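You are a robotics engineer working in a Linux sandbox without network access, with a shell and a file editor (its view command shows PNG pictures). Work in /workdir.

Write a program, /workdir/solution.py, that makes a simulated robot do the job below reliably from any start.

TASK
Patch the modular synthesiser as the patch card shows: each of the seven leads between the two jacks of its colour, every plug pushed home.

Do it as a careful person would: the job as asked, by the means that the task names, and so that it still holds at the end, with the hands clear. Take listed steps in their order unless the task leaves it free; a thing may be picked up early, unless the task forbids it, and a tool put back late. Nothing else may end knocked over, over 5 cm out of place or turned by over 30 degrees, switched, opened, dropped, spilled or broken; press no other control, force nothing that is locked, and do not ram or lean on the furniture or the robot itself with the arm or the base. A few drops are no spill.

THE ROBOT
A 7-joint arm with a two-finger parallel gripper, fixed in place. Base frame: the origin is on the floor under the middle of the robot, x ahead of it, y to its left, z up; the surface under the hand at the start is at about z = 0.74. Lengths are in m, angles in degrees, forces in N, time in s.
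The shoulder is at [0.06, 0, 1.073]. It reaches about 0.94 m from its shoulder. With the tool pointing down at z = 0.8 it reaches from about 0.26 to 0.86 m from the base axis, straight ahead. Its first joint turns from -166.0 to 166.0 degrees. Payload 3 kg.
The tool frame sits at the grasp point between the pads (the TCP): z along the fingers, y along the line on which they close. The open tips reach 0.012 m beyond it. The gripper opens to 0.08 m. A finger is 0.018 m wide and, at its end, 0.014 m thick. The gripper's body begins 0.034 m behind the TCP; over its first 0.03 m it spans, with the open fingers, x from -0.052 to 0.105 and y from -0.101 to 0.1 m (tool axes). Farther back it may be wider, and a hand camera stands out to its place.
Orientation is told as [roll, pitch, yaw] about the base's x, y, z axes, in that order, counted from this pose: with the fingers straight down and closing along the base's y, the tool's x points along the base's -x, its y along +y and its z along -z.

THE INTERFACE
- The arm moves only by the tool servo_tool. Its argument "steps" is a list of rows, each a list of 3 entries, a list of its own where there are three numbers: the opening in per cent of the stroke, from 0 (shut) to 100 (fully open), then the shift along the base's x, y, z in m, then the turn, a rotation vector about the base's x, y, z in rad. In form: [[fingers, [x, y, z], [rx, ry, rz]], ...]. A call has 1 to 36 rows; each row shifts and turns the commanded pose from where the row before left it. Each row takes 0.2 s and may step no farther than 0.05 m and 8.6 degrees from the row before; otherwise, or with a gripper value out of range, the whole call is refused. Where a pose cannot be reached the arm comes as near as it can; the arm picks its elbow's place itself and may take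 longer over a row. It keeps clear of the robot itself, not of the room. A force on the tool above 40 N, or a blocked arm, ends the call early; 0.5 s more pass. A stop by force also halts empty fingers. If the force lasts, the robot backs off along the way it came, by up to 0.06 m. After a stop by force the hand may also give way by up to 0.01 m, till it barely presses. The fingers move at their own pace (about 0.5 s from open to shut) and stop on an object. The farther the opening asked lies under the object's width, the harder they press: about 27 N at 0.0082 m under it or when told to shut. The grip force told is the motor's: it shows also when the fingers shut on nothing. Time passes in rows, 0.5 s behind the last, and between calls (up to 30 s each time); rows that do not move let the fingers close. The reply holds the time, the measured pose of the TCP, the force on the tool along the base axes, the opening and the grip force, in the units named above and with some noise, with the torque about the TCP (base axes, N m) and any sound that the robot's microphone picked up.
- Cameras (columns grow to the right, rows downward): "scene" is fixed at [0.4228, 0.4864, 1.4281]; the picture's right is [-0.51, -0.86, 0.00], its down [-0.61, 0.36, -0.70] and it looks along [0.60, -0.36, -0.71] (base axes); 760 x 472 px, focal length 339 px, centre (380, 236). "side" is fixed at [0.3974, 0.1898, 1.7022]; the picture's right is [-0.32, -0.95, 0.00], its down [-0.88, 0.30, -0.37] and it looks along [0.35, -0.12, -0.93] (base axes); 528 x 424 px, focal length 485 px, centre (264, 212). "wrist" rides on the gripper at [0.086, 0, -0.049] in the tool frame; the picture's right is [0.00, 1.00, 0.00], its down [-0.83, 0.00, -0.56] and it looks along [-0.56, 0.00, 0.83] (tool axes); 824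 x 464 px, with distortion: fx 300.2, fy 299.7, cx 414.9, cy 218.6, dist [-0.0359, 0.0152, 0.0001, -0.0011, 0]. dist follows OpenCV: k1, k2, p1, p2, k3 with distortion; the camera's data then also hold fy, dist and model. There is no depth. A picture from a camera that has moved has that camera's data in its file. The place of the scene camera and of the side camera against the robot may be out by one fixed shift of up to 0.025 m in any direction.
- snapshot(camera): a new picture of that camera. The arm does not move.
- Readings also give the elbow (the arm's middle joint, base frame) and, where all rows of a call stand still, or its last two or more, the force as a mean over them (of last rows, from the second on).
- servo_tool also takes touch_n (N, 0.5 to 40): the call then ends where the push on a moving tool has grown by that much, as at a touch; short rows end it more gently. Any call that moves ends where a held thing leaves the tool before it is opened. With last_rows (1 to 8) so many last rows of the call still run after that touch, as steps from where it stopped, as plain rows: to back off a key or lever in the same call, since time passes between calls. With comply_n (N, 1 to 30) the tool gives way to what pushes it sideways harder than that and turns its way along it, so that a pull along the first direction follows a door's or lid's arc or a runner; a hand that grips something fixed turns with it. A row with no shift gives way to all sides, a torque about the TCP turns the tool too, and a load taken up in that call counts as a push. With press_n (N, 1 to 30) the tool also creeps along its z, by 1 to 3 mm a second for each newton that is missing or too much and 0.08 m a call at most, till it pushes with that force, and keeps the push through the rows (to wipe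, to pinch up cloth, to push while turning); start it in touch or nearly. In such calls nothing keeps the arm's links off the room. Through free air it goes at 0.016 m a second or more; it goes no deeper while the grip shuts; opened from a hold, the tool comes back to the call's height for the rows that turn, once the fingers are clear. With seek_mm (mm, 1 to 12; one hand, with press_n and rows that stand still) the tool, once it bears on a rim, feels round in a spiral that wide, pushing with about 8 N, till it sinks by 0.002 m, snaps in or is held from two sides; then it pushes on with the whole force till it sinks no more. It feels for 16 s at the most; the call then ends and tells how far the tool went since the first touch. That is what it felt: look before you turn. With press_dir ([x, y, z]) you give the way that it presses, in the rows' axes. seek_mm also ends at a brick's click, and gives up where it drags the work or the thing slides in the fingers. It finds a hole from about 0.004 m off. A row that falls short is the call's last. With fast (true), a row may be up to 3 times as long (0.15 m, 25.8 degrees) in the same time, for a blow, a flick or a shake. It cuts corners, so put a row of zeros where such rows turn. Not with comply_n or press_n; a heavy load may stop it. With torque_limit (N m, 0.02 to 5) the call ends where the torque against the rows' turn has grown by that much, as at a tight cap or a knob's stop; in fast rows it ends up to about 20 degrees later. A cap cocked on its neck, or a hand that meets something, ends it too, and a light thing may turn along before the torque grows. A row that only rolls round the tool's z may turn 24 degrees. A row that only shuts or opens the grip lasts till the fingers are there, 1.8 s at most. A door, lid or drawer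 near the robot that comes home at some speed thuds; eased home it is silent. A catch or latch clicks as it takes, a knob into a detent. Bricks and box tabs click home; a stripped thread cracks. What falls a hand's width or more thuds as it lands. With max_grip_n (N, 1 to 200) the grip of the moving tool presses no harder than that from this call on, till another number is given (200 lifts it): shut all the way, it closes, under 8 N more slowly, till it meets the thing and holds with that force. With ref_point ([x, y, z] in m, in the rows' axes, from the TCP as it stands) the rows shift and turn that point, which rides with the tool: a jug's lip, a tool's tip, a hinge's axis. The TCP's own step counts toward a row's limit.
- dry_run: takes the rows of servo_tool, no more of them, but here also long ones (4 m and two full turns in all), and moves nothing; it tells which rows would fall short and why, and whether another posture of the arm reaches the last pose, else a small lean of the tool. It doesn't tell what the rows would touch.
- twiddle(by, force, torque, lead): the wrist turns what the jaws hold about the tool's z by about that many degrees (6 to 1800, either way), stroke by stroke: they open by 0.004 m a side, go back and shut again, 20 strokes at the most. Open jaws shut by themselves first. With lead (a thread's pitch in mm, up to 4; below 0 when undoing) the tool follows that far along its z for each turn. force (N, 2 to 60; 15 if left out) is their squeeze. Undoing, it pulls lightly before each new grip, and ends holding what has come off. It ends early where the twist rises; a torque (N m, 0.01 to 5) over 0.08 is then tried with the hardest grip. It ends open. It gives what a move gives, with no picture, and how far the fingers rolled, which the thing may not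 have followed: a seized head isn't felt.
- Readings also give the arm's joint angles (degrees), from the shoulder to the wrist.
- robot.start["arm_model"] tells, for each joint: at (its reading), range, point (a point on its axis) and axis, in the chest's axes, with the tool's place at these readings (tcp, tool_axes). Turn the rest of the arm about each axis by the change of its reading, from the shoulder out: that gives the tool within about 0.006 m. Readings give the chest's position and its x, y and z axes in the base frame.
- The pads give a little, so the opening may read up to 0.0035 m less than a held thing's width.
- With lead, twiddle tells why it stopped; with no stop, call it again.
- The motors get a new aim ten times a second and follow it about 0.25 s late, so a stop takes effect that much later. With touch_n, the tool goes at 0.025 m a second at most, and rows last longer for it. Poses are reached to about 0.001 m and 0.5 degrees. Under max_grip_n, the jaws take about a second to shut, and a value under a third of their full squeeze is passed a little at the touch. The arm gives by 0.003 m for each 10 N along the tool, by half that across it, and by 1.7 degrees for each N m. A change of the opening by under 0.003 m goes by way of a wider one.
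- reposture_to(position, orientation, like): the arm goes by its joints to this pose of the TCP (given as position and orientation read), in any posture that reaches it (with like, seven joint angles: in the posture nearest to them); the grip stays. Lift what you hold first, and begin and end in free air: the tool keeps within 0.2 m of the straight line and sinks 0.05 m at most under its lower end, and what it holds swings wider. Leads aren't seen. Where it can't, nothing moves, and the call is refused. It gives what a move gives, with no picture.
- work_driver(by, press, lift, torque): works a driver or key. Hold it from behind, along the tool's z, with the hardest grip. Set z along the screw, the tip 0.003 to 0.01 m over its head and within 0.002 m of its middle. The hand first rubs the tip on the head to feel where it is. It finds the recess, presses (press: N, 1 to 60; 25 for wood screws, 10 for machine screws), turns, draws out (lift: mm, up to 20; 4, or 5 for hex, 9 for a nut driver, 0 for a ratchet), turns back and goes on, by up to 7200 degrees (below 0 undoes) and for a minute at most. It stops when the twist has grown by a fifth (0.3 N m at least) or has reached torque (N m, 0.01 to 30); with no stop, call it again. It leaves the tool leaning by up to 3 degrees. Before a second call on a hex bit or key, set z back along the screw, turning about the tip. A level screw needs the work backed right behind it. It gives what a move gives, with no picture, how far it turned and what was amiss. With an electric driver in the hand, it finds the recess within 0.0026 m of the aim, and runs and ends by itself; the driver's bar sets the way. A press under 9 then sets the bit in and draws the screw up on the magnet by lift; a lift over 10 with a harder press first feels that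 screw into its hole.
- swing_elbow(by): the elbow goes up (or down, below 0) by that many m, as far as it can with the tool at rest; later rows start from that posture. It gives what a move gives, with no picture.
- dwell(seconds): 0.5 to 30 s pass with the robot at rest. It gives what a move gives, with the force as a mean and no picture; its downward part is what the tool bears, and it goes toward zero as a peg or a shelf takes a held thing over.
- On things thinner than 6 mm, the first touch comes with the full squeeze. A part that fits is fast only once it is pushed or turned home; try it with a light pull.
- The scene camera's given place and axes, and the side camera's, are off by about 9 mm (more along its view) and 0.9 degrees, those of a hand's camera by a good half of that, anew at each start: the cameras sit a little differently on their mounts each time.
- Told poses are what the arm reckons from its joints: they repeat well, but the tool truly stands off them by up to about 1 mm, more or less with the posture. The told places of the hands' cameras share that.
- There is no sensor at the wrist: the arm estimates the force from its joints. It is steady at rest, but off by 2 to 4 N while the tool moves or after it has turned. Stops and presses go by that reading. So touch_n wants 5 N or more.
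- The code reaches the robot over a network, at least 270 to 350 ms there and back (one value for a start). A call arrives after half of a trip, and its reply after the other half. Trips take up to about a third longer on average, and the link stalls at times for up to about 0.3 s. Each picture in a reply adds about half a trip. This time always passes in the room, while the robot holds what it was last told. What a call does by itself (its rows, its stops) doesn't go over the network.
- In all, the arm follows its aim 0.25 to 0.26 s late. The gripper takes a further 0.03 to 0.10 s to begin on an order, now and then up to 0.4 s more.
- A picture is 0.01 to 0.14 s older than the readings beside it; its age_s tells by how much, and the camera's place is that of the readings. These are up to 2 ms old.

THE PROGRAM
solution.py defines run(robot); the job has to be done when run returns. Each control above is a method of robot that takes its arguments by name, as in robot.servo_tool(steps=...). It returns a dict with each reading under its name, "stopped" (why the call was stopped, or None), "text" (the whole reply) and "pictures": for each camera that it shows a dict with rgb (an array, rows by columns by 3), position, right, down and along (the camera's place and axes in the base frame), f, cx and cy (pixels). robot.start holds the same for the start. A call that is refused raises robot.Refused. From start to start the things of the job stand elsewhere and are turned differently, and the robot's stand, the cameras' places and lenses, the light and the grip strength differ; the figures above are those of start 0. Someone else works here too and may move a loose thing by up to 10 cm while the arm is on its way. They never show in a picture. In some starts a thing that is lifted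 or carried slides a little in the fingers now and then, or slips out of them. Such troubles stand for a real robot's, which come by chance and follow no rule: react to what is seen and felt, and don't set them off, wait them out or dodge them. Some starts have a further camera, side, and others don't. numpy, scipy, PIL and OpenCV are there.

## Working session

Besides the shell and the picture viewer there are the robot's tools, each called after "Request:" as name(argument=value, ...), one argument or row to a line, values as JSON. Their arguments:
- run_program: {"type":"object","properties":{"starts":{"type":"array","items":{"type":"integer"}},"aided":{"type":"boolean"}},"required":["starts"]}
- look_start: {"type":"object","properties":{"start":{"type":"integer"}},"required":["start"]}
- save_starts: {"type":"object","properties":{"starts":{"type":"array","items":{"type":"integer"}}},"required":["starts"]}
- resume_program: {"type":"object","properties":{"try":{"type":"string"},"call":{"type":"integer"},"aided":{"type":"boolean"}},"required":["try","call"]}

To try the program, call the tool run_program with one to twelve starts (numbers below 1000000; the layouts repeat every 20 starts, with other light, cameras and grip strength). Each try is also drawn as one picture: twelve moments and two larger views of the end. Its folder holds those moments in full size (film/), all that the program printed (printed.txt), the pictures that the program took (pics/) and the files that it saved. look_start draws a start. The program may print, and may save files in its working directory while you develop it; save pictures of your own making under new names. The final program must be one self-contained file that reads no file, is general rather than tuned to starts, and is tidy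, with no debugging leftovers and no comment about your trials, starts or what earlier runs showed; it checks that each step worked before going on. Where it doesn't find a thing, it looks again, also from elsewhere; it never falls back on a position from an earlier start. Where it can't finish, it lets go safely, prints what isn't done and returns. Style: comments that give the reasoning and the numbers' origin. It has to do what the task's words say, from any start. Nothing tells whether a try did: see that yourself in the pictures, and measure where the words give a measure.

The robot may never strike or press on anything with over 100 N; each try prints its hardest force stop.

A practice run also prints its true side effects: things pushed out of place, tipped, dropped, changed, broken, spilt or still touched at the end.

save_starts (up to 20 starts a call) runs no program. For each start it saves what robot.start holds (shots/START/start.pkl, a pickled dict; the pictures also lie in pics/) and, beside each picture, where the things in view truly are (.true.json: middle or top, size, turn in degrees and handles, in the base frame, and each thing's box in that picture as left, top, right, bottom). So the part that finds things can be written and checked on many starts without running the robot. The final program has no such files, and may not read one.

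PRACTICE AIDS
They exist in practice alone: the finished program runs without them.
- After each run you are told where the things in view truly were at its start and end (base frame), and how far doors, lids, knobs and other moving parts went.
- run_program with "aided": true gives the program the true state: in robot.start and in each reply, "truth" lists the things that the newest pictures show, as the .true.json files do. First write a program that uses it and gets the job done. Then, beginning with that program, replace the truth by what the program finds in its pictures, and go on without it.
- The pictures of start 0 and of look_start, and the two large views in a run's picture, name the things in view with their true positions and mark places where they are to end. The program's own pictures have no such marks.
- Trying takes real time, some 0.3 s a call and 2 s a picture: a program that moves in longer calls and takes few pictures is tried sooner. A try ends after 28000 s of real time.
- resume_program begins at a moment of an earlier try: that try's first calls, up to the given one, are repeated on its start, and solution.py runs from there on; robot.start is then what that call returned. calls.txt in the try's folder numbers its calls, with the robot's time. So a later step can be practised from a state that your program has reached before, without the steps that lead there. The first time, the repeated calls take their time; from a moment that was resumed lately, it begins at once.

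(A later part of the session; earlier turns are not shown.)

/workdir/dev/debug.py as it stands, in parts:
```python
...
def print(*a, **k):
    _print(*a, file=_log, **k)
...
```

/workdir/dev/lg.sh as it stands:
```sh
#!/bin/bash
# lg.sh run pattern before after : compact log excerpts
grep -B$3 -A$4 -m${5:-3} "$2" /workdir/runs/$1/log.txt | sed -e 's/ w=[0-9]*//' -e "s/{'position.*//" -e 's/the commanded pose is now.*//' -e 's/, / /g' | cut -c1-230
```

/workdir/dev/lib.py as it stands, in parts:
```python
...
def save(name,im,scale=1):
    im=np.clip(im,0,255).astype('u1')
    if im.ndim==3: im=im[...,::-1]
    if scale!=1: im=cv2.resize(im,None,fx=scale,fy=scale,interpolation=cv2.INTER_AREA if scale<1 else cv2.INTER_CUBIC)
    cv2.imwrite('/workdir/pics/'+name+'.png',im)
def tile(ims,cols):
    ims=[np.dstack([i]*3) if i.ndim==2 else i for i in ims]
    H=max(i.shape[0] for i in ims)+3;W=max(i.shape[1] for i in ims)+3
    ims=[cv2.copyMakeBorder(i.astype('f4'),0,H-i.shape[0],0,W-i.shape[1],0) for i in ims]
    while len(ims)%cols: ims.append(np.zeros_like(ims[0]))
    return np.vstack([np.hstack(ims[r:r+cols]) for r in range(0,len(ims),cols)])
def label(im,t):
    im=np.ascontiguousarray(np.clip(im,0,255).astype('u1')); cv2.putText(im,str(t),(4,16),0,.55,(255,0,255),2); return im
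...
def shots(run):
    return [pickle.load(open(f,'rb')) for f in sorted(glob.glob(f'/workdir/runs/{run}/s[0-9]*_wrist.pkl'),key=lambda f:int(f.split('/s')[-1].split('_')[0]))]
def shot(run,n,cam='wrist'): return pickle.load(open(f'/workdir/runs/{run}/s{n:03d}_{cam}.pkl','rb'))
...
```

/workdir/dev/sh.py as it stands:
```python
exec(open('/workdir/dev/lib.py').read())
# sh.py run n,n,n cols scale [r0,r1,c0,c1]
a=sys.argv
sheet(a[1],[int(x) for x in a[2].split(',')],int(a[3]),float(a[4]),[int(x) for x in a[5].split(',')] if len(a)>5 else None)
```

```bash
cd /workdir; cat > dev/ev.sh <<'E'
#!/bin/bash
# ev.sh run [from-pattern] : events, with truth of the snapshot before 'grip' lines
awk '/snap wrist/{t=$0; sub(/ snap wrist/,"",t); sub(/^ +/,"",t); gsub(/, /," ",t)} /^(=====|grip|lay|lane|draw|taut|poke|push|MISHAP|seated|Trace|  File|[A-Za-z]*Error|check|look)/{ s=$0; gsub(/\. /," ",s); gsub(/\.\]/,"]",s); gsub(/ +/," ",s); if ($1=="grip"||$1=="MISHAP"||$1=="poke") {if (t!=last) s=s " | " t; last=t}; print s}' /workdir/runs/$1/log.txt | sed -n "/${2:-=====}/,\$p"
E
chmod +x dev/ev.sh; for r in 0 7; do echo "--- $r"; dev/ev.sh 012_start$r; done
```

```text
--- 0
===== red 0
grip red barrel [-153 180 -45] [122 15 0] 6.7 | #25 [-150 179 -45] t90 [-148 221 -45] t90
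lay [-120 -234 -47] -75 0.0
===== red 0
grip red ready [-115 -233 -46] [-74 45 0] 0.0 | #42 [-114 -234 -45] t83 [234 -184 -45] t90
lane [-128 -251 -46] 7
poke 0 [ 0.5 -0.5 -1 ] 13.0 | #55 [-154 -46 54] t7 [-139 -154 -45] t87
poke -3 [ 0.2 0.7 -6.1] 7.9 | #63 [-152 -47 19] t7 [-140 -153 -46] t90
push 3 ['snap'] 0.2
===== red 1
grip red barrel [-142 -151 -46] [26 0 0] 3.1 | #70 [-153 -44 11] t1 [-140 -153 -46] t90
draw [-154 -268 -46] [-0 15 0]
===== red 1
grip red ready [-150 -266 -46] [ 0 45 0] 0.1 | #86 [-153 -44 11] t1 [-149 -269 -45] t87
poke 0 [ 0.3 -0.3 -6.7] 7.3 | #102 [-153 -44 12] t1 [-42 -9 17] t2
push 0 ['snap'] 1.0
===== yellow 2
grip yellow ready [-187 -216 -46] [57 45 0] 0.0 | #110 [-184 -218 -46] t90 [-158 -178 -46] t90
lane [ -98 -253 -46] 0
poke 0 [ 0.3 0.8 -3.4] 10.6 | #128 [-98 -43 18] t3 [-97 -183 -46] t90
poke -3 [-0.4 1.2 -4.4] 9.6 | #132 [-97 -44 16] t2 [-97 -183 -46] t90
push 3 ['snap'] 4.0
===== yellow 3
grip yellow barrel [-100 -180 -46] [30 0 0] 3.0 | #139 [-97 -43 11] t1 [-97 -183 -46] t90
draw [ -98 -253 -46] [ 0 15 0]
===== yellow 3
grip yellow barrel [-110 -175 -46] [29 0 0] 3.0 | #155 [-97 -43 11] t1 [-108 -178 -46] t90
draw [ -98 -253 -46] [ 0 15 0]
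===== yellow 3
grip yellow barrel [-110 -176 -46] [28 0 0] 3.0 | #171 [-97 -43 11] t1 [-108 -179 -46] t90
draw [ -98 -253 -46] [ 0 15 0]
===== yellow 3
grip yellow barrel [-107 -178 -46] [28 0 0] 3.0 | #187 [-97 -43 11] t1 [-104 -181 -46] t90
draw [ -98 -253 -46] [ 0 15 0]
===== yellow 3
lane [ -98 -253 -46] 0
poke 0 [-0.4 -0.4 0.2] 14.2 | #213 [-99 -42 52] t2 [-83 -224 -46] t90
poke -3 [0.7 0 0.8] 14.8 | #221 [-97 -44 19] t2 [-84 -224 -46] t90
poke 3 [0.6 0.7 5.5] 19.5
poke -6 [0 0.7 5 ] 19.0
poke 6 [ 0.7 0.1 -0.2] 13.9
poke -9 [-0.1 0.7 5 ] 19.0
poke 9 [-0.3 0.9 4.5] 18.5
MISHAP yellow the pin did not find the jack
seated 2
--- 7
===== red 0
grip red cable [-311 148 -46] [ 74 -15 0] 10.0 | #25 [-233 170 -46] t90 [-243 211 -46] t90
lay [ -60 -234 -46] -75 0.0
===== red 0
grip red ready [ 75 -203 -45] [82 45 0] 0.0 | #42 [24 -210 -45] t90 [76 -203 -45] t90
lane [-154 -253 -45] 0
poke 0 [ 0.1 -0.1 -6.4] 7.6 | #60 [-229 -219 -44] t83 [-155 -43 18] t2
push 0 ['snap'] -0.1
===== red 1
grip red barrel [-231 -217 -46] [203 0 0] 4.4 | #66 [-229 -219 -44] t83 [-154 -43 10] t1
grip red ready [-228 -222 -46] [18 45 0] 1.1 | #69 [-229 -219 -44] t83 [-154 -43 10] t1
poke 0 [ 1.2 -0.7 -3 ] 11.0 | #80 [-42 -11 65] t9 [-154 -43 10] t1
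poke -3 [ 0.6 0.7 -5.2] 8.8 | #88 [-41 -13 19] t8 [-154 -43 10] t1
push 3 [] 3.0
push 0 [] 2.6
push 6 [] 1.3
push -3 ['snap'] -3.5
===== yellow 2
grip yellow barrel [-102 -159 -46] [107 0 -10] 3.7 | #103 [-101 -158 -46] t90 [-114 -118 -46] t90
lay [ -60 -201 -46] -90 0.0
===== yellow 2
grip yellow ready [ 291 -240 -45] [76 45 0] 0.0 | #120 [-62 -202 -44] t86 [289 -239 -45] t90
lane [ -98 -253 -45] 0
poke 0 [ 0 -0.3 -6.3] 7.7 | #138 [-168 -176 -46] t90 [-99 -43 18] t2
push 0 ['snap'] 0.9
===== yellow 3
grip yellow barrel [-169 -173 -46] [19 0 0] 3.0 | #144 [-168 -176 -46] t90 [-99 -43 11] t1
draw [ -98 -253 -45] [ 0 15 0]
===== yellow 3
grip yellow barrel [-139 -164 -46] [33 0 0] 3.0 | #160 [-138 -166 -46] t90 [-99 -43 11] t1
draw [ -98 -253 -45] [ 0 15 0]
===== yellow 3
grip yellow barrel [-125 -171 -46] [39 0 0] 3.0 | #176 [-123 -173 -46] t90 [-98 -43 11] t1
draw [ -98 -253 -45] [ 0 15 0]
===== yellow 3
grip yellow barrel [-140 -166 -46] [32 0 0] 3.0 | #192 [-139 -169 -46] t90 [-98 -43 11] t1
draw [ -98 -253 -45] [ 0 15 0]
seated 3
```

```bash
cd /workdir; sed -n '/#139 snap/,/#155 snap/p' runs/012_start0/log.txt | sed -e 's/ w=[0-9]*//' -e "s/{'position.*//" -e 's/, / /g' | cut -c1-170; grep -o "#1[3-5][0-9] snap" runs/012_start0/log.txt | tr '\n' ' '; python3 dev/sh.py 012_start0 136,139,152,155 2 0.8
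```

```text
   #139 snap wrist [-97 -43 11] t1 [-97 -183 -46] t90
grip yellow barrel [-100. -180.  -46.] [30.  0.  0.] 3.0
   #140 dry_run every row is in reach
   #141 servo[9] t=257.9 p=[0.5055 0.0701 0.8129] o=[-0.3 0.1 43.5] f=[1.9 -0.8 0.3] g=0.0180 q=[19 15 -9 146 6 19 -39] e=[0.22 0.04 1.36]  
   #142 snap wrist [-97 -43 11] t1 [-97 -183 -46] t90
   #143 servo[3] t=260.5 p=[0.5045 0.0701 0.7677] o=[-0.1 -0.4 43.5] f=[0.1 -0.8 -1.6] g=0.0180 q=[16 23 -5 145 10 12 -42] e=[0.25 0.05 1.33]  
   #144 servo[4] t=262.1 p=[0.5057 0.0705 0.7525] o=[0.3 0.3 43.0] f=[0.9 -0.3 1.5] g=0.0180 q=[16 26 -5 143 11 12 -42] e=[0.27 0.05 1.32] {'touch_n': 14} 
   #145 servo[3] t=263.7 p=[0.5055 0.0706 0.7525] o=[0.3 0.3 43.0] f=[0.78 -0.52 1.87] g=0.0086 q=[16 26 -5 143 11 12 -42] e=[0.27 0.05 1.32]  
   #146 servo[3] t=265.2 p=[0.5057 0.0709 0.772] o=[0.2 0.3 43.0] f=[1.3 -0.4 0.8] g=0.0086 q=[17 22 -6 144 10 14 -41] e=[0.25 0.05 1.33]  
draw [ -98. -253.  -46.] [ 0. 15.  0.]
   #147 servo[2] t=266.6 p=[0.505 0.0705 0.8305] o=[0.3 0.3 43.0] f=[1.4 0.7 0.2] g=0.0086 q=[19 12 -9 146 5 22 -38] e=[0.2 0.03 1.36]  
   #148 servo[15] t=270.4 p=[0.4368 0.0529 0.83] o=[0.1 14.9 13.0] f=[-0.9 -1.0 2.3] g=0.0086 q=[24 8 -15 150 2 38 -6] e=[0.18 0.03 1.38] {'touch_n': 7} 
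   #149 servo[3] t=271.9 p=[0.4359 0.0532 0.779] o=[0.1 14.9 13.1] f=[0.4 -1.1 3.5] g=0.0086 q=[25 18 -15 148 8 30 -10] e=[0.22 0.05 1.35]  
   #150 servo[4] t=273.6 p=[0.4359 0.0519 0.7633] o=[0.0 14.9 13.0] f=[0.0 0.0 0.1] g=0.0086 q=[24 20 -14 148 9 28 -11] e=[0.24 0.06 1.34] {'touch_n': 10} 
   #151 servo[3] t=275.2 p=[0.4359 0.0518 0.7635] o=[-0.2 15.1 12.9] f=[-0.36 1.04 0.37] g=0.0178 q=[25 20 -14 148 9 28 -10] e=[0.24 0.06 1.34]  
   #152 servo[2] t=276.4 p=[0.4478 0.0548 0.8114] o=[-0.2 15.1 12.9] f=[-1.5 1.0 -2.9] g=0.0178 q=[26 13 -17 147 4 36 -7] e=[0.2 0.04 1.36]  
===== yellow 3
   #153 servo[4] t=278.1 p=[0.4475 0.0543 0.9801] o=[-0.2 14.9 13.0] f=[-0.7 2.5 -2.3] g=0.0178 q=[26 -12 -17 143 -5 63 -1] e=[0.08 -0.02 1.4]  
   #154 servo[3] t=279.8 p=[0.5218 -0.028 0.9946] o=[0.1 20.1 13.1] f=[-1.1 1.9 -1.6] g=0.0178 q=[21 2 -22 125 -4 72 -13] e=[0.15 0.0 1.39]  
   #155 snap wrist [-97 -43 11] t1 [-108 -178 -46] t90
#132 snap #139 snap #142 snap #155 snap #158 snap Traceback (most recent call last):
  File "/workdir/dev/sh.py", line 4, in <module>
    sheet(a[1],[int(x) for x in a[2].split(',')],int(a[3]),float(a[4]),[int(x) for x in a[5].split(',')] if len(a)>5 else None)
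    ~~~~~^^^^^^^^^^^^^^^^^^^^^^^^^^^^^^^^^^^^^^^^^^^^^^^^^^^^^^^^^^^^^^^^^^^^^^^^^^^^^^^^^^^^^^^^^^^^^^^^^^^^^^^^^^^^^^^^^^^^^^
  File "<string>", line 25, in sheet
IndexError: list index out of range
```

```bash
cd /workdir; python3 - <<'E'
exec(open('dev/lib.py').read())
ims=[]
for run,ns in (('012_start0',(139,155)),('012_start7',(144,176))):
    for n in ns: ims.append(label(cv2.resize(shot(run,n)['pic']['rgb'][40:400,200:680],None,fx=1.5,fy=1.5,interpolation=cv2.INTER_CUBIC),n))
save('a',tile(ims,2))
E
```

```text
(no output)
```

View /workdir/pics/a.png

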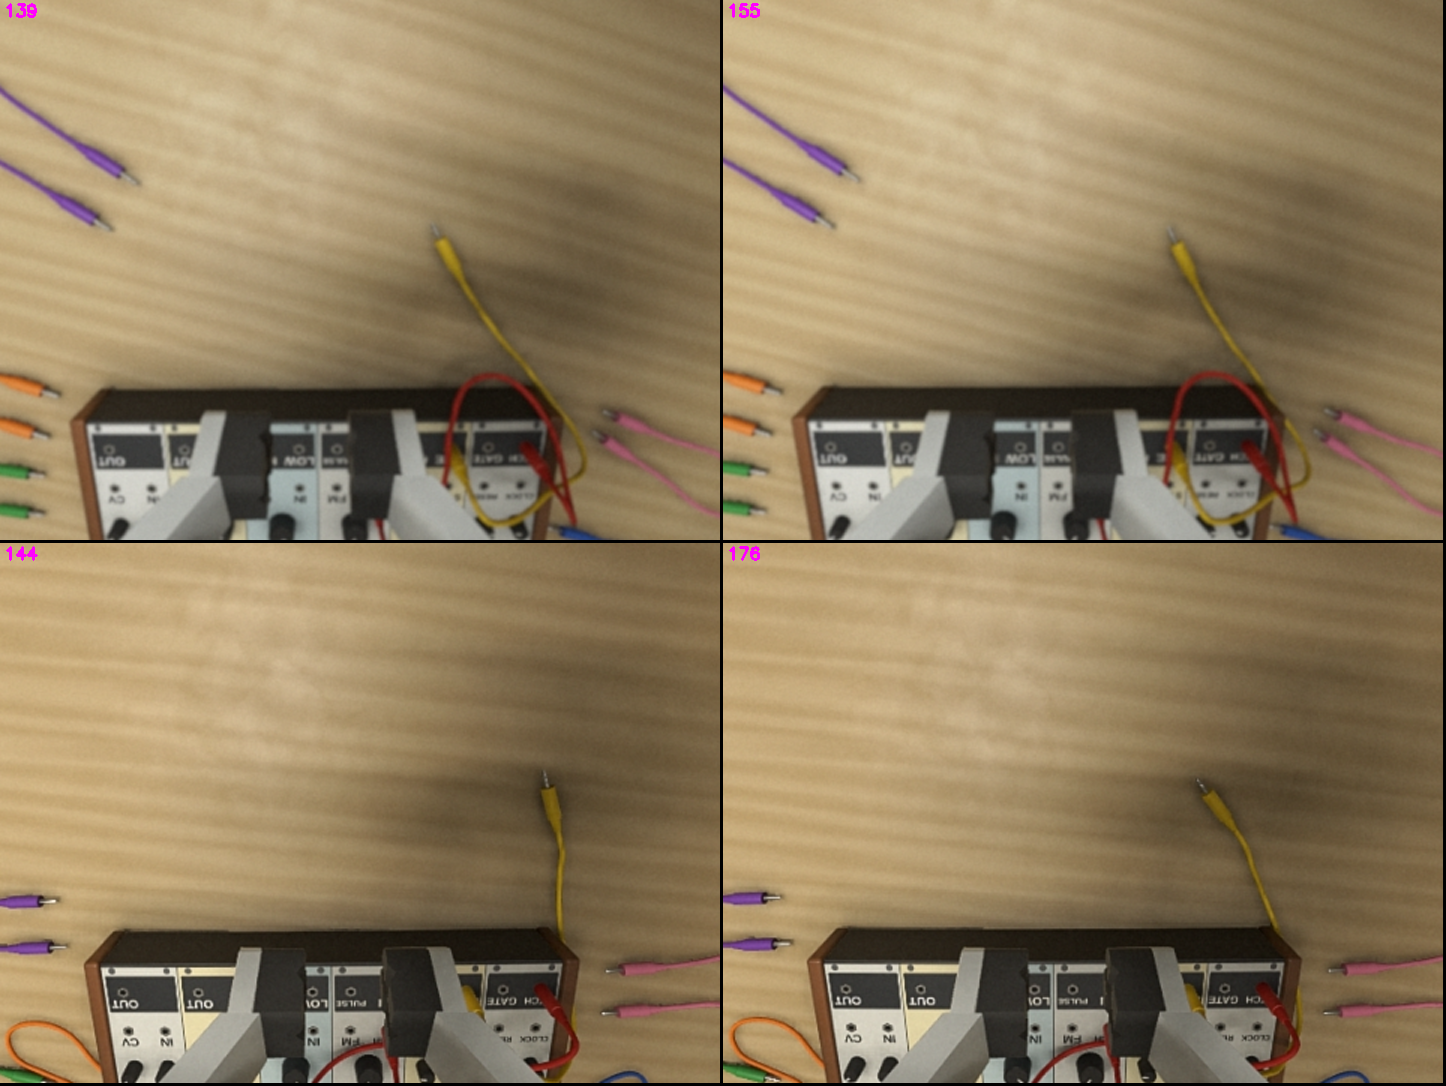

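```bash
cd /workdir; for r in 1 2 10; do echo "--- $r"; dev/ev.sh 012_start$r | grep -v "^=====" | cut -c1-125; done; dev/lg.sh 012_start7 "stopped.*40\|above" 3 1 1
```

```text
--- 1
grip red barrel [-219 113 -45] [-88 -15 10] 4.8 | #25 [-218 113 -45] t90 [-218 155 -45] t90
lay [ -60 -267 -47] -75 0.0
grip red ready [ 288 -196 -46] [92 45 0] 0.0 | #42 [-49 -263 -45] t83 [285 -195 -46] t90
lane [-103 -247 -46] 14
poke 0 [ 0.7 -0.5 -6.4] 7.6 | #60 [-154 -42 18] t1
push 0 ['snap'] 0.4
grip red barrel [-164 -194 -46] [189 0 0] 4.6 | #66 [-160 -196 -43] t75 [-154 -42 11] t1
draw [-103 -247 -46] [194 0 0]
grip red barrel [-120 -217 -46] [51 0 0] 3.0 | #82 [-117 -219 -44] t81 [-154 -42 11] t1
draw [-103 -247 -46] [14 0 0]
grip red ready [-116 -221 -46] [51 45 0] 0.8 | #98 [-113 -223 -44] t80 [-154 -42 11] t1
poke 0 [ 0.4 -0.5 -1.5] 12.5 | #109 [-41 -11 66] t12 [-154 -43 11] t0
poke -3 [ 0.2 0.4 -4.7] 9.3 | #117 [-40 -14 21] t12 [-154 -43 11] t0
push 3 ['snap'] -0.2
grip yellow barrel [-173 -243 -46] [83 0 0] 3.0 | #126 [-176 -282 -46] t90 [-171 -243 -46] t90
lay [ -60 -300 -47] -75 0.0
grip yellow ready [ 273 -209 -46] [108 45 0] 0.0 | #145 [276 -208 -46] t90 [-65 -289 -46] t90
lane [ -98 -253 -46] 0
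poke 0 [ 0.4 -0.2 -6.8] 7.2 | #163 [-98 -42 18] t1 [-129 -140 -39] t63
push 0 [] 2.0
push -3 ['snap'] 0.3
grip yellow barrel [-134 -136 -45] [ 17 -15 0] 4.4 | #171 [-98 -43 11] t1 [-130 -139 -38] t61
draw [ -98 -253 -46] [0 0 0]
grip yellow ready [ -96 -240 -46] [18 45 0] 0.2 | #187 [-98 -43 11] t1 [-94 -241 -46] t90
MISHAP yellow no plug sits between the pads | #203 [-98 -43 11] t0 [-14 -8 18] t2
grip yellow barrel [ -18 -176 -46] [-4 0 0] 3.0 | #209 [-98 -43 11] t0 [-18 -179 -43] t75
draw [ -98 -253 -46] [0 0 0]
grip yellow ready [ -94 -243 -46] [-7 45 0] 0.2 | #225 [-98 -43 11] t0 [-94 -245 -46] t90
poke 0 [ 0.6 0.2 -6.7] 7.3 | #241 [-98 -43 11] t0 [-14 -8 18] t1
push 0 ['snap'] 0.9
grip blue barrel [-273 16 -45] [-68 0 0] 3.0 | #249 [-257 -22 -45] t90 [-272 16 -45] t90
lay [ -60 -267 -47] -75 0.0
grip blue ready [ -58 -265 -46] [-76 45 0] 0.0 | #266 [260 -157 -46] t90 [-59 -265 -45] t84
lane [ -42 -253 -46] 0
MISHAP blue no plug sits between the pads | #284 [-41 -44 18] t4
grip blue barrel [ -3 -182 -46] [-1 0 0] 3.0 | #290 [-77 -186 -44] t79 [-3 -185 -35] t51
grip blue ready [ -2 -153 -46] [178 45 0] 0.0 | #293 [-77 -186 -44] t79 [-3 -185 -35] t51
grip blue barrel [ -4 -179 -46] [1 0 0] 3.0 | #296 [-77 -186 -44] t79 [-3 -185 -35] t51
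lay [ -60 -300 -47] -75 0.0
MISHAP blue it found no way there; nothing moved | #299 [-77 -186 -44] t79 [-3 -185 -35] t51
grip blue ready [ 54 -192 -46] [76 45 0] 0.7 | #310 [55 -192 -46] t90 [2 -198 -44] t80
lane [ -42 -253 -46] 0
MISHAP blue no plug sits between the pads | #328 [-43 -42 18] t2 [-62 -35 25] t9
grip blue ready [ -6 -200 -46] [72 45 0] 0.6 | #334 [-4 -201 -46] t90 [-54 -162 -46] t90
lane [ -42 -253 -46] 0
poke 0 [ 0.7 -0.1 -15.1] -1.1 | #352 [-41 -43 18] t0
push 0 [] -2.1
push -3 [] -2.2
push 3 [] -2.8
push 6 [] -3.2
MISHAP blue the plug did not go home
grip blue ready [ -6 -201 -46] [-48 45 0] 0.7 | #365 [-7 -203 -46] t90 [38 -154 -45] t84
lane [ -42 -253 -46] 0
poke 0 [ 0.8 -0.1 -6.8] 7.2 | #383 [-42 -42 17] t1
push 0 ['snap'] 0.6
seated 5
--- 2
grip red barrel [-230 118 -45] [76 15 0] 3.7 | #25 [-228 117 -45] t90 [-217 158 -45] t90
lay [ -60 -234 -46] -75 0.0
grip red ready [ -52 -234 -45] [-76 45 0] 0.0 | #42 [-53 -234 -44] t83 [292 -173 -46] t90
lane [-154 -253 -45] 0
poke 0 [ 0.1 -1.2 -6.2] 7.8 | #60 [-153 -45 19] t6 [-149 -147 -45] t90
push 0 ['snap'] 0.9
grip red barrel [-150 -145 -45] [ 22 -15 0] 3.3 | #66 [-155 -43 12] t1 [-149 -147 -45] t90
draw [-154 -253 -45] [ 0 15 0]
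grip red ready [-149 -259 -45] [-2 45 0] 0.2 | #82 [-155 -43 12] t0 [-149 -261 -45] t90
poke 0 [-0.3 0.1 -6.5] 7.5 | #98 [-155 -43 12] t0 [-42 -9 18] t1
push 0 ['snap'] 0.6
grip yellow barrel [-236 -198 -45] [94 0 0] 3.3 | #106 [-231 -240 -45] t90 [-234 -198 -45] t90
lay [ -60 -234 -46] -75 0.0
grip yellow ready [ -59 -226 -45] [-79 45 0] 0.0 | #123 [270 -117 -45] t90 [-61 -226 -44] t86
lane [ -98 -253 -45] 0
poke 0 [-0.2 -0.6 -6.9] 7.1 | #141 [-127 -184 -42] t75 [-98 -44 18] t3
push 0 ['snap'] 0.3
grip yellow barrel [-132 -175 -45] [26 0 0] 3.0 | #147 [-131 -177 -45] t90 [-99 -44 11] t1
draw [ -98 -253 -45] [-0 15 0]
grip yellow barrel [-153 -142 -45] [ 24 -15 0] 3.3 | #163 [-153 -144 -45] t90 [-99 -44 11] t1
draw [ -98 -253 -45] [-0 15 0]
grip yellow ready [ -92 -255 -45] [10 45 0] 0.2 | #179 [-91 -258 -45] t90 [-99 -44 11] t0
poke 0 [-0.4 -0 -7.3] 6.7 | #195 [-15 -9 17] t1 [-99 -44 11] t0
push 0 ['snap'] 0.3
grip blue barrel [-237 76 -45] [-82 -15 0] 3.3 | #203 [-234 35 -45] t90 [-236 77 -45] t90
lay [ -60 -234 -46] -75 0.0
grip blue ready [ -46 -228 -45] [-76 45 0] 0.0 | #220 [281 -121 -45] t90 [-47 -228 -43] t81
lane [ -42 -253 -46] 0
poke 0 [ 0.4 0.7 -0.6] 13.4 | #233 [-73 -169 -42] t74 [-42 -44 54] t7
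poke -3 [-1 1.4 -6.4] 7.6 | #241 [-75 -163 -40] t69 [-41 -46 19] t7
push 3 ['snap'] -0.2
grip blue barrel [ -76 -161 -45] [25 0 0] 3.0 | #248 [-74 -163 -40] t69 [-42 -42 11] t1
draw [ -42 -253 -46] [ 0 15 0]
grip blue barrel [ -60 -191 -45] [29 0 0] 3.0 | #264 [-58 -192 -45] t90 [-43 -43 11] t0
draw [ -42 -253 -46] [ 0 15 0]
grip blue ready [ -43 -248 -46] [25 45 0] 0.1 | #280 [-42 -249 -46] t90 [-43 -43 11] t0
poke 0 [-0.7 0.2 -6.7] 7.3 | #296 [14 -9 18] t0 [-43 -43 11] t0
push 0 ['snap'] 0.3
seated 6
--- 10
grip red barrel [-160 134 -45] [-63 0 -10] 4.3 | #25 [-161 135 -45] t90 [-179 171 -45] t90
lay [ 120 -201 -46] 90 0.1
grip red ready [ 122 -197 -45] [102 45 0] 0.8 | #42 [121 -196 -44] t85 [-200 -116 -45] t90
lane [-154 -253 -45] 0
poke 0 [-0.5 -1 -6.6] 7.4 | #60 [-155 -44 18] t3 [-154 -165 -42] t76
push 0 ['snap'] 0.3
grip red barrel [-156 -163 -45] [20 0 0] 3.0 | #66 [-154 -44 11] t1 [-154 -165 -42] t76
draw [-154 -253 -45] [ 0 15 0]
grip red ready [-146 -246 -45] [-9 45 0] 0.0 | #82 [-155 -43 11] t1 [-146 -247 -45] t90
poke 0 [-0.9 0.2 -6.7] 7.3 | #98 [-155 -43 11] t1 [-43 -9 18] t0
push 0 ['snap'] 0.2
grip yellow barrel [-218 -135 -45] [99 15 0] 3.4 | #106 [-216 -135 -45] t90 [-225 -89 -45] t90
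lay [ 180 -201 -46] 90 0.5
grip yellow ready [ 178 -203 -45] [49 45 0] 0.7 | #123 [178 -204 -43] t97 [-110 -205 -45] t90
lane [ -98 -253 -45] 0
poke 0 [0.2 0.3 1 ] 15.0 | #136 [-97 -44 54] t7 [-129 -176 -44] t83
poke -3 [0.2 0.4 1 ] 15.0
poke 3 [0.5 0 0.4] 14.4
poke -6 [0.4 0.7 0.6] 14.6
poke 6 [-0.4 -0.6 -5.3] 8.7 | #153 [-100 -40 18] t10 [-131 -175 -45] t90
push 0 ['snap'] 1.4
grip yellow barrel [-131 -172 -45] [24 0 0] 3.0 | #160 [-98 -43 11] t1 [-131 -175 -45] t90
draw [ -98 -253 -45] [ 0 15 0]
grip yellow barrel [-141 -153 -45] [25 0 0] 3.0 | #176 [-98 -43 11] t1 [-140 -155 -45] t90
draw [ -98 -253 -45] [ 0 15 0]
grip yellow barrel [-138 -153 -45] [27 0 0] 3.0 | #192 [-98 -43 11] t1 [-137 -155 -45] t90
draw [ -98 -253 -45] [ 0 15 0]
grip yellow barrel [-140 -158 -45] [23 0 0] 3.0 | #208 [-98 -43 11] t0 [-140 -161 -45] t90
draw [ -98 -253 -45] [ 0 15 0]
seated 3
   #94 servo[3] t=175.9 p=[0.6537 0.0613 0.81] o=[-0.3 -44.9 25.9] f=[-6.1 -6.6 33.5] g=0.0091 q=[9 31 -2 119 135 19 -149] e=[0.29 0.03 1.3] {'touch_n': 15} 
push 6 [] 1.3
   #95 servo[4] t=177.5 p=[0.6504 0.0593 0.8084] o=[0.4 -45.2 25.5] f=[4.9 -1.9 25.3] g=0.0093 q=[9 31 -2 120 135 20 -149] e=[0.29 0.03 1.3] {'touch_n': 15} 
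   #96 servo[3] t=178.8 p=[0.6508 0.0595 0.8052] o=[0.3 -45.0 25.6] f=[0.8 0.0 2.7] g=0.0091 q=[9 31 -3 120 135 20 -149] e=[0.29 0.03 1.3] {'touch_n': 15} ['heard: snap' 'stopped in row 3: the force on the tool passed its limit at
push -3 ['snap'] -3.5
```

```bash
cd /workdir; sed -n '/#80 snap/,/#98 /p' runs/012_start7/log.txt | sed -e 's/ w=[0-9]*//' -e "s/{'position.*//" -e 's/, / /g' -e 's/ q=.*e=[^]]*]//' -e 's/stopped in row \([0-9]*\): the force on the tool/STOP \1/'| cut -c1-150; grep -B2 "no plug sits" runs/012_start1/log.txt | grep held; python3 - <<'E'
exec(open('dev/lib.py').read())
ims=[]
for run,ns in (('012_start1',(198,203,284,328,352)),('012_start7',(88,))):
    for n in ns:
        try: ims.append(label(cv2.resize(shot(run,n)['pic']['rgb'][100:330,270:560],None,fx=1.5,fy=1.5,interpolation=cv2.INTER_CUBIC),n))
        except Exception as e: print(n,e)
save('a',tile(ims,3))
E
```

```text
   #80 snap wrist [-42 -11 65] t9 [-154 -43 10] t1
held red 18.9 0.93 10.3
   #81 dry_run every row is in reach
   #82 servo[3] t=158.7 p=[0.6493 0.0595 0.8333] o=[-0.4 -44.9 25.9] f=[-0.3 2.2 3.3] g=0.0091  
   #83 servo[2] t=159.9 p=[0.6494 0.0591 0.8277] o=[0.6 -45.0 25.2] f=[-0.3 2.7 4.1] g=0.0091  
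   #84 servo[6] t=162.1 p=[0.6487 0.0582 0.8205] o=[-0.5 -45.0 25.9] f=[-2.4 -1.2 -0.1] g=0.0091 {'touch_n': 11} ["STOP 6 changed by as much as was as
poke 0 [ 1.2 -0.7 -3. ] 11.0
   #85 servo[1] t=163.2 p=[0.6474 0.0584 0.8333] o=[0.4 -44.9 25.8] f=[0.3 -1.2 -1.2] g=0.0091  
   #86 servo[2] t=164.4 p=[0.647 0.0576 0.8278] o=[-0.1 -45.3 25.6] f=[1.0 -0.1 -0.3] g=0.0091  
   #87 servo[6] t=166.4 p=[0.6474 0.0574 0.8175] o=[-0.2 -45.0 26.1] f=[1.0 0.0 4.3] g=0.0091 {'touch_n': 11} 
   #88 snap wrist [-41 -13 19] t8 [-154 -43 10] t1
held red 18.1 0.78 10.3
poke -3 [ 0.6  0.7 -5.2] 8.8
   #89 servo[3] t=168.3 p=[0.6496 0.0589 0.8163] o=[0.1 -44.5 25.8] f=[-4.7 -4.0 3.1] g=0.0091 {'touch_n': 15} 
   #90 servo[6] t=170.4 p=[0.6523 0.0601 0.8116] o=[0.0 -45.4 25.4] f=[-6.4 -6.4 13.4] g=0.0089 {'touch_n': 15} 
push 3 [] 3.0
   #91 servo[2] t=171.6 p=[0.6522 0.06 0.8115] o=[0.1 -45.6 25.7] f=[0.9 -3.8 13.8] g=0.0087 {'touch_n': 15} 
   #92 servo[4] t=173.2 p=[0.652 0.0602 0.8112] o=[-0.6 -45.7 26.6] f=[4.7 -2.1 23.1] g=0.0087 {'touch_n': 15} 
push 0 [] 2.6
   #93 servo[2] t=174.5 p=[0.6526 0.0602 0.8113] o=[0.2 -44.6 25.3] f=[-0.9 -3.6 24.1] g=0.0087 {'touch_n': 15} 
   #94 servo[3] t=175.9 p=[0.6537 0.0613 0.81] o=[-0.3 -44.9 25.9] f=[-6.1 -6.6 33.5] g=0.0091 {'touch_n': 15} 
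push 6 [] 1.3
   #95 servo[4] t=177.5 p=[0.6504 0.0593 0.8084] o=[0.4 -45.2 25.5] f=[4.9 -1.9 25.3] g=0.0093 {'touch_n': 15} 
   #96 servo[3] t=178.8 p=[0.6508 0.0595 0.8052] o=[0.3 -45.0 25.6] f=[0.8 0.0 2.7] g=0.0091 {'touch_n': 15} ['heard: snap' 'STOP 3 passed its limit a
push -3 ['snap'] -3.5
   #97 servo[3] t=180.4 p=[0.6507 0.0595 0.8052] o=[0.3 -44.9 25.6] f=[0.1 0.98 0.42] g=0.0143  
   #98 servo[7] t=182.7 p=[0.6186 0.0437 0.8807] o=[0.2 -44.9 25.6] f=[0.0 0.5 -0.3] g=0.0143  
held yellow 15.1 0.03 9.7
held blue 25.6 0.17 9.9
held blue 19.9 0.16 10.2
```

View /workdir/pics/a.png

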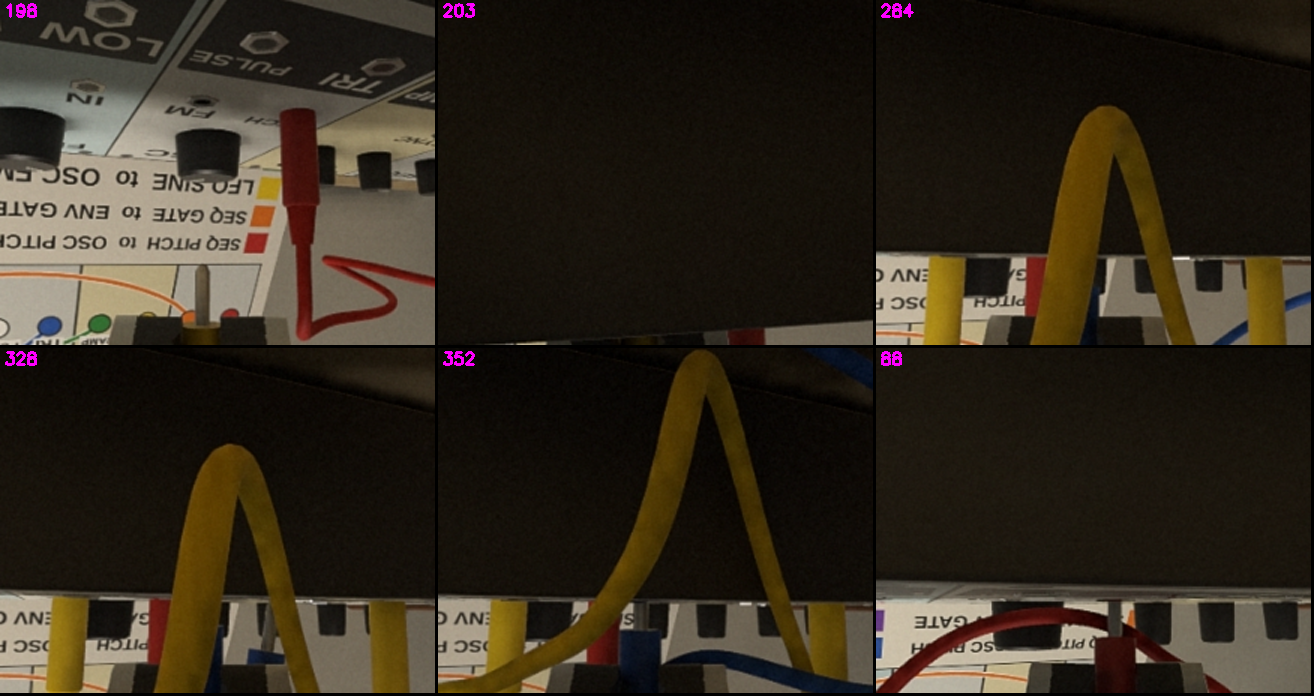

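```bash
cd /workdir; for r in 0 1 2 7 10; do echo -n "$r: "; grep -E "^(held|=====)" runs/012_start$r/log.txt | awk '{if($1=="=====") printf "| "; else printf "%s ", $3}'; echo; done; sed -n '/#187 snap/,/#203 snap/p' runs/012_start1/log.txt | sed -e 's/ w=[0-9]*//' -e "s/{'position.*//" -e 's/, / /g' -e 's/ e=[^]]*]//' | cut -c1-150 | sed -n '4,18p';  sed -n '/#296 snap/,/MISHAP/p' runs/012_start1/log.txt | sed -e 's/ w=[0-9]*//' -e "s/{'position.*//" -e 's/, / /g' -e 's/ e=[^]]*]//' | cut -c1-150 | tail -4; python3 - <<'E'
exec(open('dev/lib.py').read())
ims=[]
for run in ('012_start0','012_start1','012_start2','012_start7','012_start10'):
    ims.append(label(cv2.resize(shots(run)[-1]['pic']['rgb'][150:464,230:620],None,fx=1.2,fy=1.2,interpolation=cv2.INTER_CUBIC)[::-1,::-1],run))
save('a',tile(ims,3))
E
```

```text
0: | | 19.4 19.4 17.9 18.4 | | 23.1 23.1 21.9 21.9 | 19.9 19.9 19.4 16.4 16.4 | | | | | 21.1 21.1 14.6 
1: | | 19.9 19.9 18.6 18.9 | | | 22.6 22.6 21.9 21.6 | | 19.9 19.9 18.9 19.1 | | 9.4 9.4 8.9 15.1 | | 19.9 20.1 18.9 18.6 | | 19.6 19.6 17.1 25.6 | | 20.1 20.1 19.1 19.9 | 19.1 19.1 18.4 26.9 | 19.6 19.6 17.9 17.6 
2: | | 19.4 19.4 19.1 19.1 | | 20.4 20.4 19.6 19.1 | | 19.4 19.4 19.4 19.4 | | | 20.4 20.4 18.6 19.4 | | 19.6 19.9 19.6 19.6 | | | 19.4 19.4 17.9 18.1 
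7: | | 19.6 19.6 18.9 18.9 | 19.4 19.4 18.9 18.1 | | 19.6 19.6 18.9 18.9 | | | | 
10: | | 20.1 20.1 17.9 18.1 | | 20.1 20.1 19.6 19.9 | | 18.4 18.4 16.9 16.6 | | | | 
   #189 servo[9] t=362.0 p=[0.5333 0.0463 0.7967] o=[0.0 45.0 15.4] f=[-0.3 -2.0 -2.7] g=0.0178 q=[12 39 -4 104 -3 81 -6]  
   #190 snap wrist [-98 -43 11] t1 [-94 -241 -46] t90
   #191 servo[3] t=364.9 p=[0.5012 0.0371 0.7674] o=[0.0 45.0 15.9] f=[-0.8 -2.5 -1.9] g=0.0178 q=[12 39 -4 111 -4 74 -6]  
   #192 servo[5] t=366.8 p=[0.491 0.0346 0.7547] o=[0.1 45.0 15.9] f=[0.4 0.5 0.8] g=0.0178 q=[13 39 -6 113 -3 72 -7] {'touch_n': 14} 
   #193 servo[3] t=368.4 p=[0.4909 0.0343 0.7547] o=[0.0 45.0 15.9] f=[0.3 -0.05 0.27] g=0.0083 q=[13 39 -6 113 -3 72 -7]  
   #194 servo[3] t=369.9 p=[0.491 0.0345 0.7746] o=[0.0 45.0 15.9] f=[0.8 0.8 -0.5] g=0.0083 q=[13 37 -6 114 -3 74 -7]  
   #195 snap wrist [-98 -43 11] t1 [-98 -232 -25] t91
held yellow 9.4 0.72 9.7
   #196 snap wrist [-98 -43 11] t1 [-98 -232 -26] t91
held yellow 9.4 0.72 9.7
   #197 servo[30] t=377.9 p=[0.7025 -0.0615 0.8543] o=[0.6 -45.1 19.4] f=[1.8 0.8 2.8] g=0.0083 q=[-8 30 5 114 111 16 -131]  
   #198 snap wrist [-98 -43 11] t0 [-14 -9 66] t2
held yellow 8.9 0.78 9.7
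   #199 dry_run every row is in reach
   #200 servo[3] t=380.3 p=[0.703 -0.0602 0.8234] o=[-0.4 -44.8 20.2] f=[1.0 0.4 2.1] g=0.0083 q=[-7 34 4 112 117 17 -137]  
   #303 servo[3] t=577.8 p=[0.5436 -0.0615 0.7723] o=[-0.3 0.1 -2.7] f=[0.2 1.1 0.3] g=0.0090 q=[-59 38 45 133 -58 31 35]  
lay [ -60. -300.  -47.] -75 0.0
   #304 servo[11] t=581.3 p=[0.5434 -0.061 1.2387] o=[0.2 10.0 -3.0] f=[1.2 1.6 -1.9] g=0.0088 q=[-108 20 114 99 -16 100 10]  
MISHAP blue it found no way there; nothing moved
```

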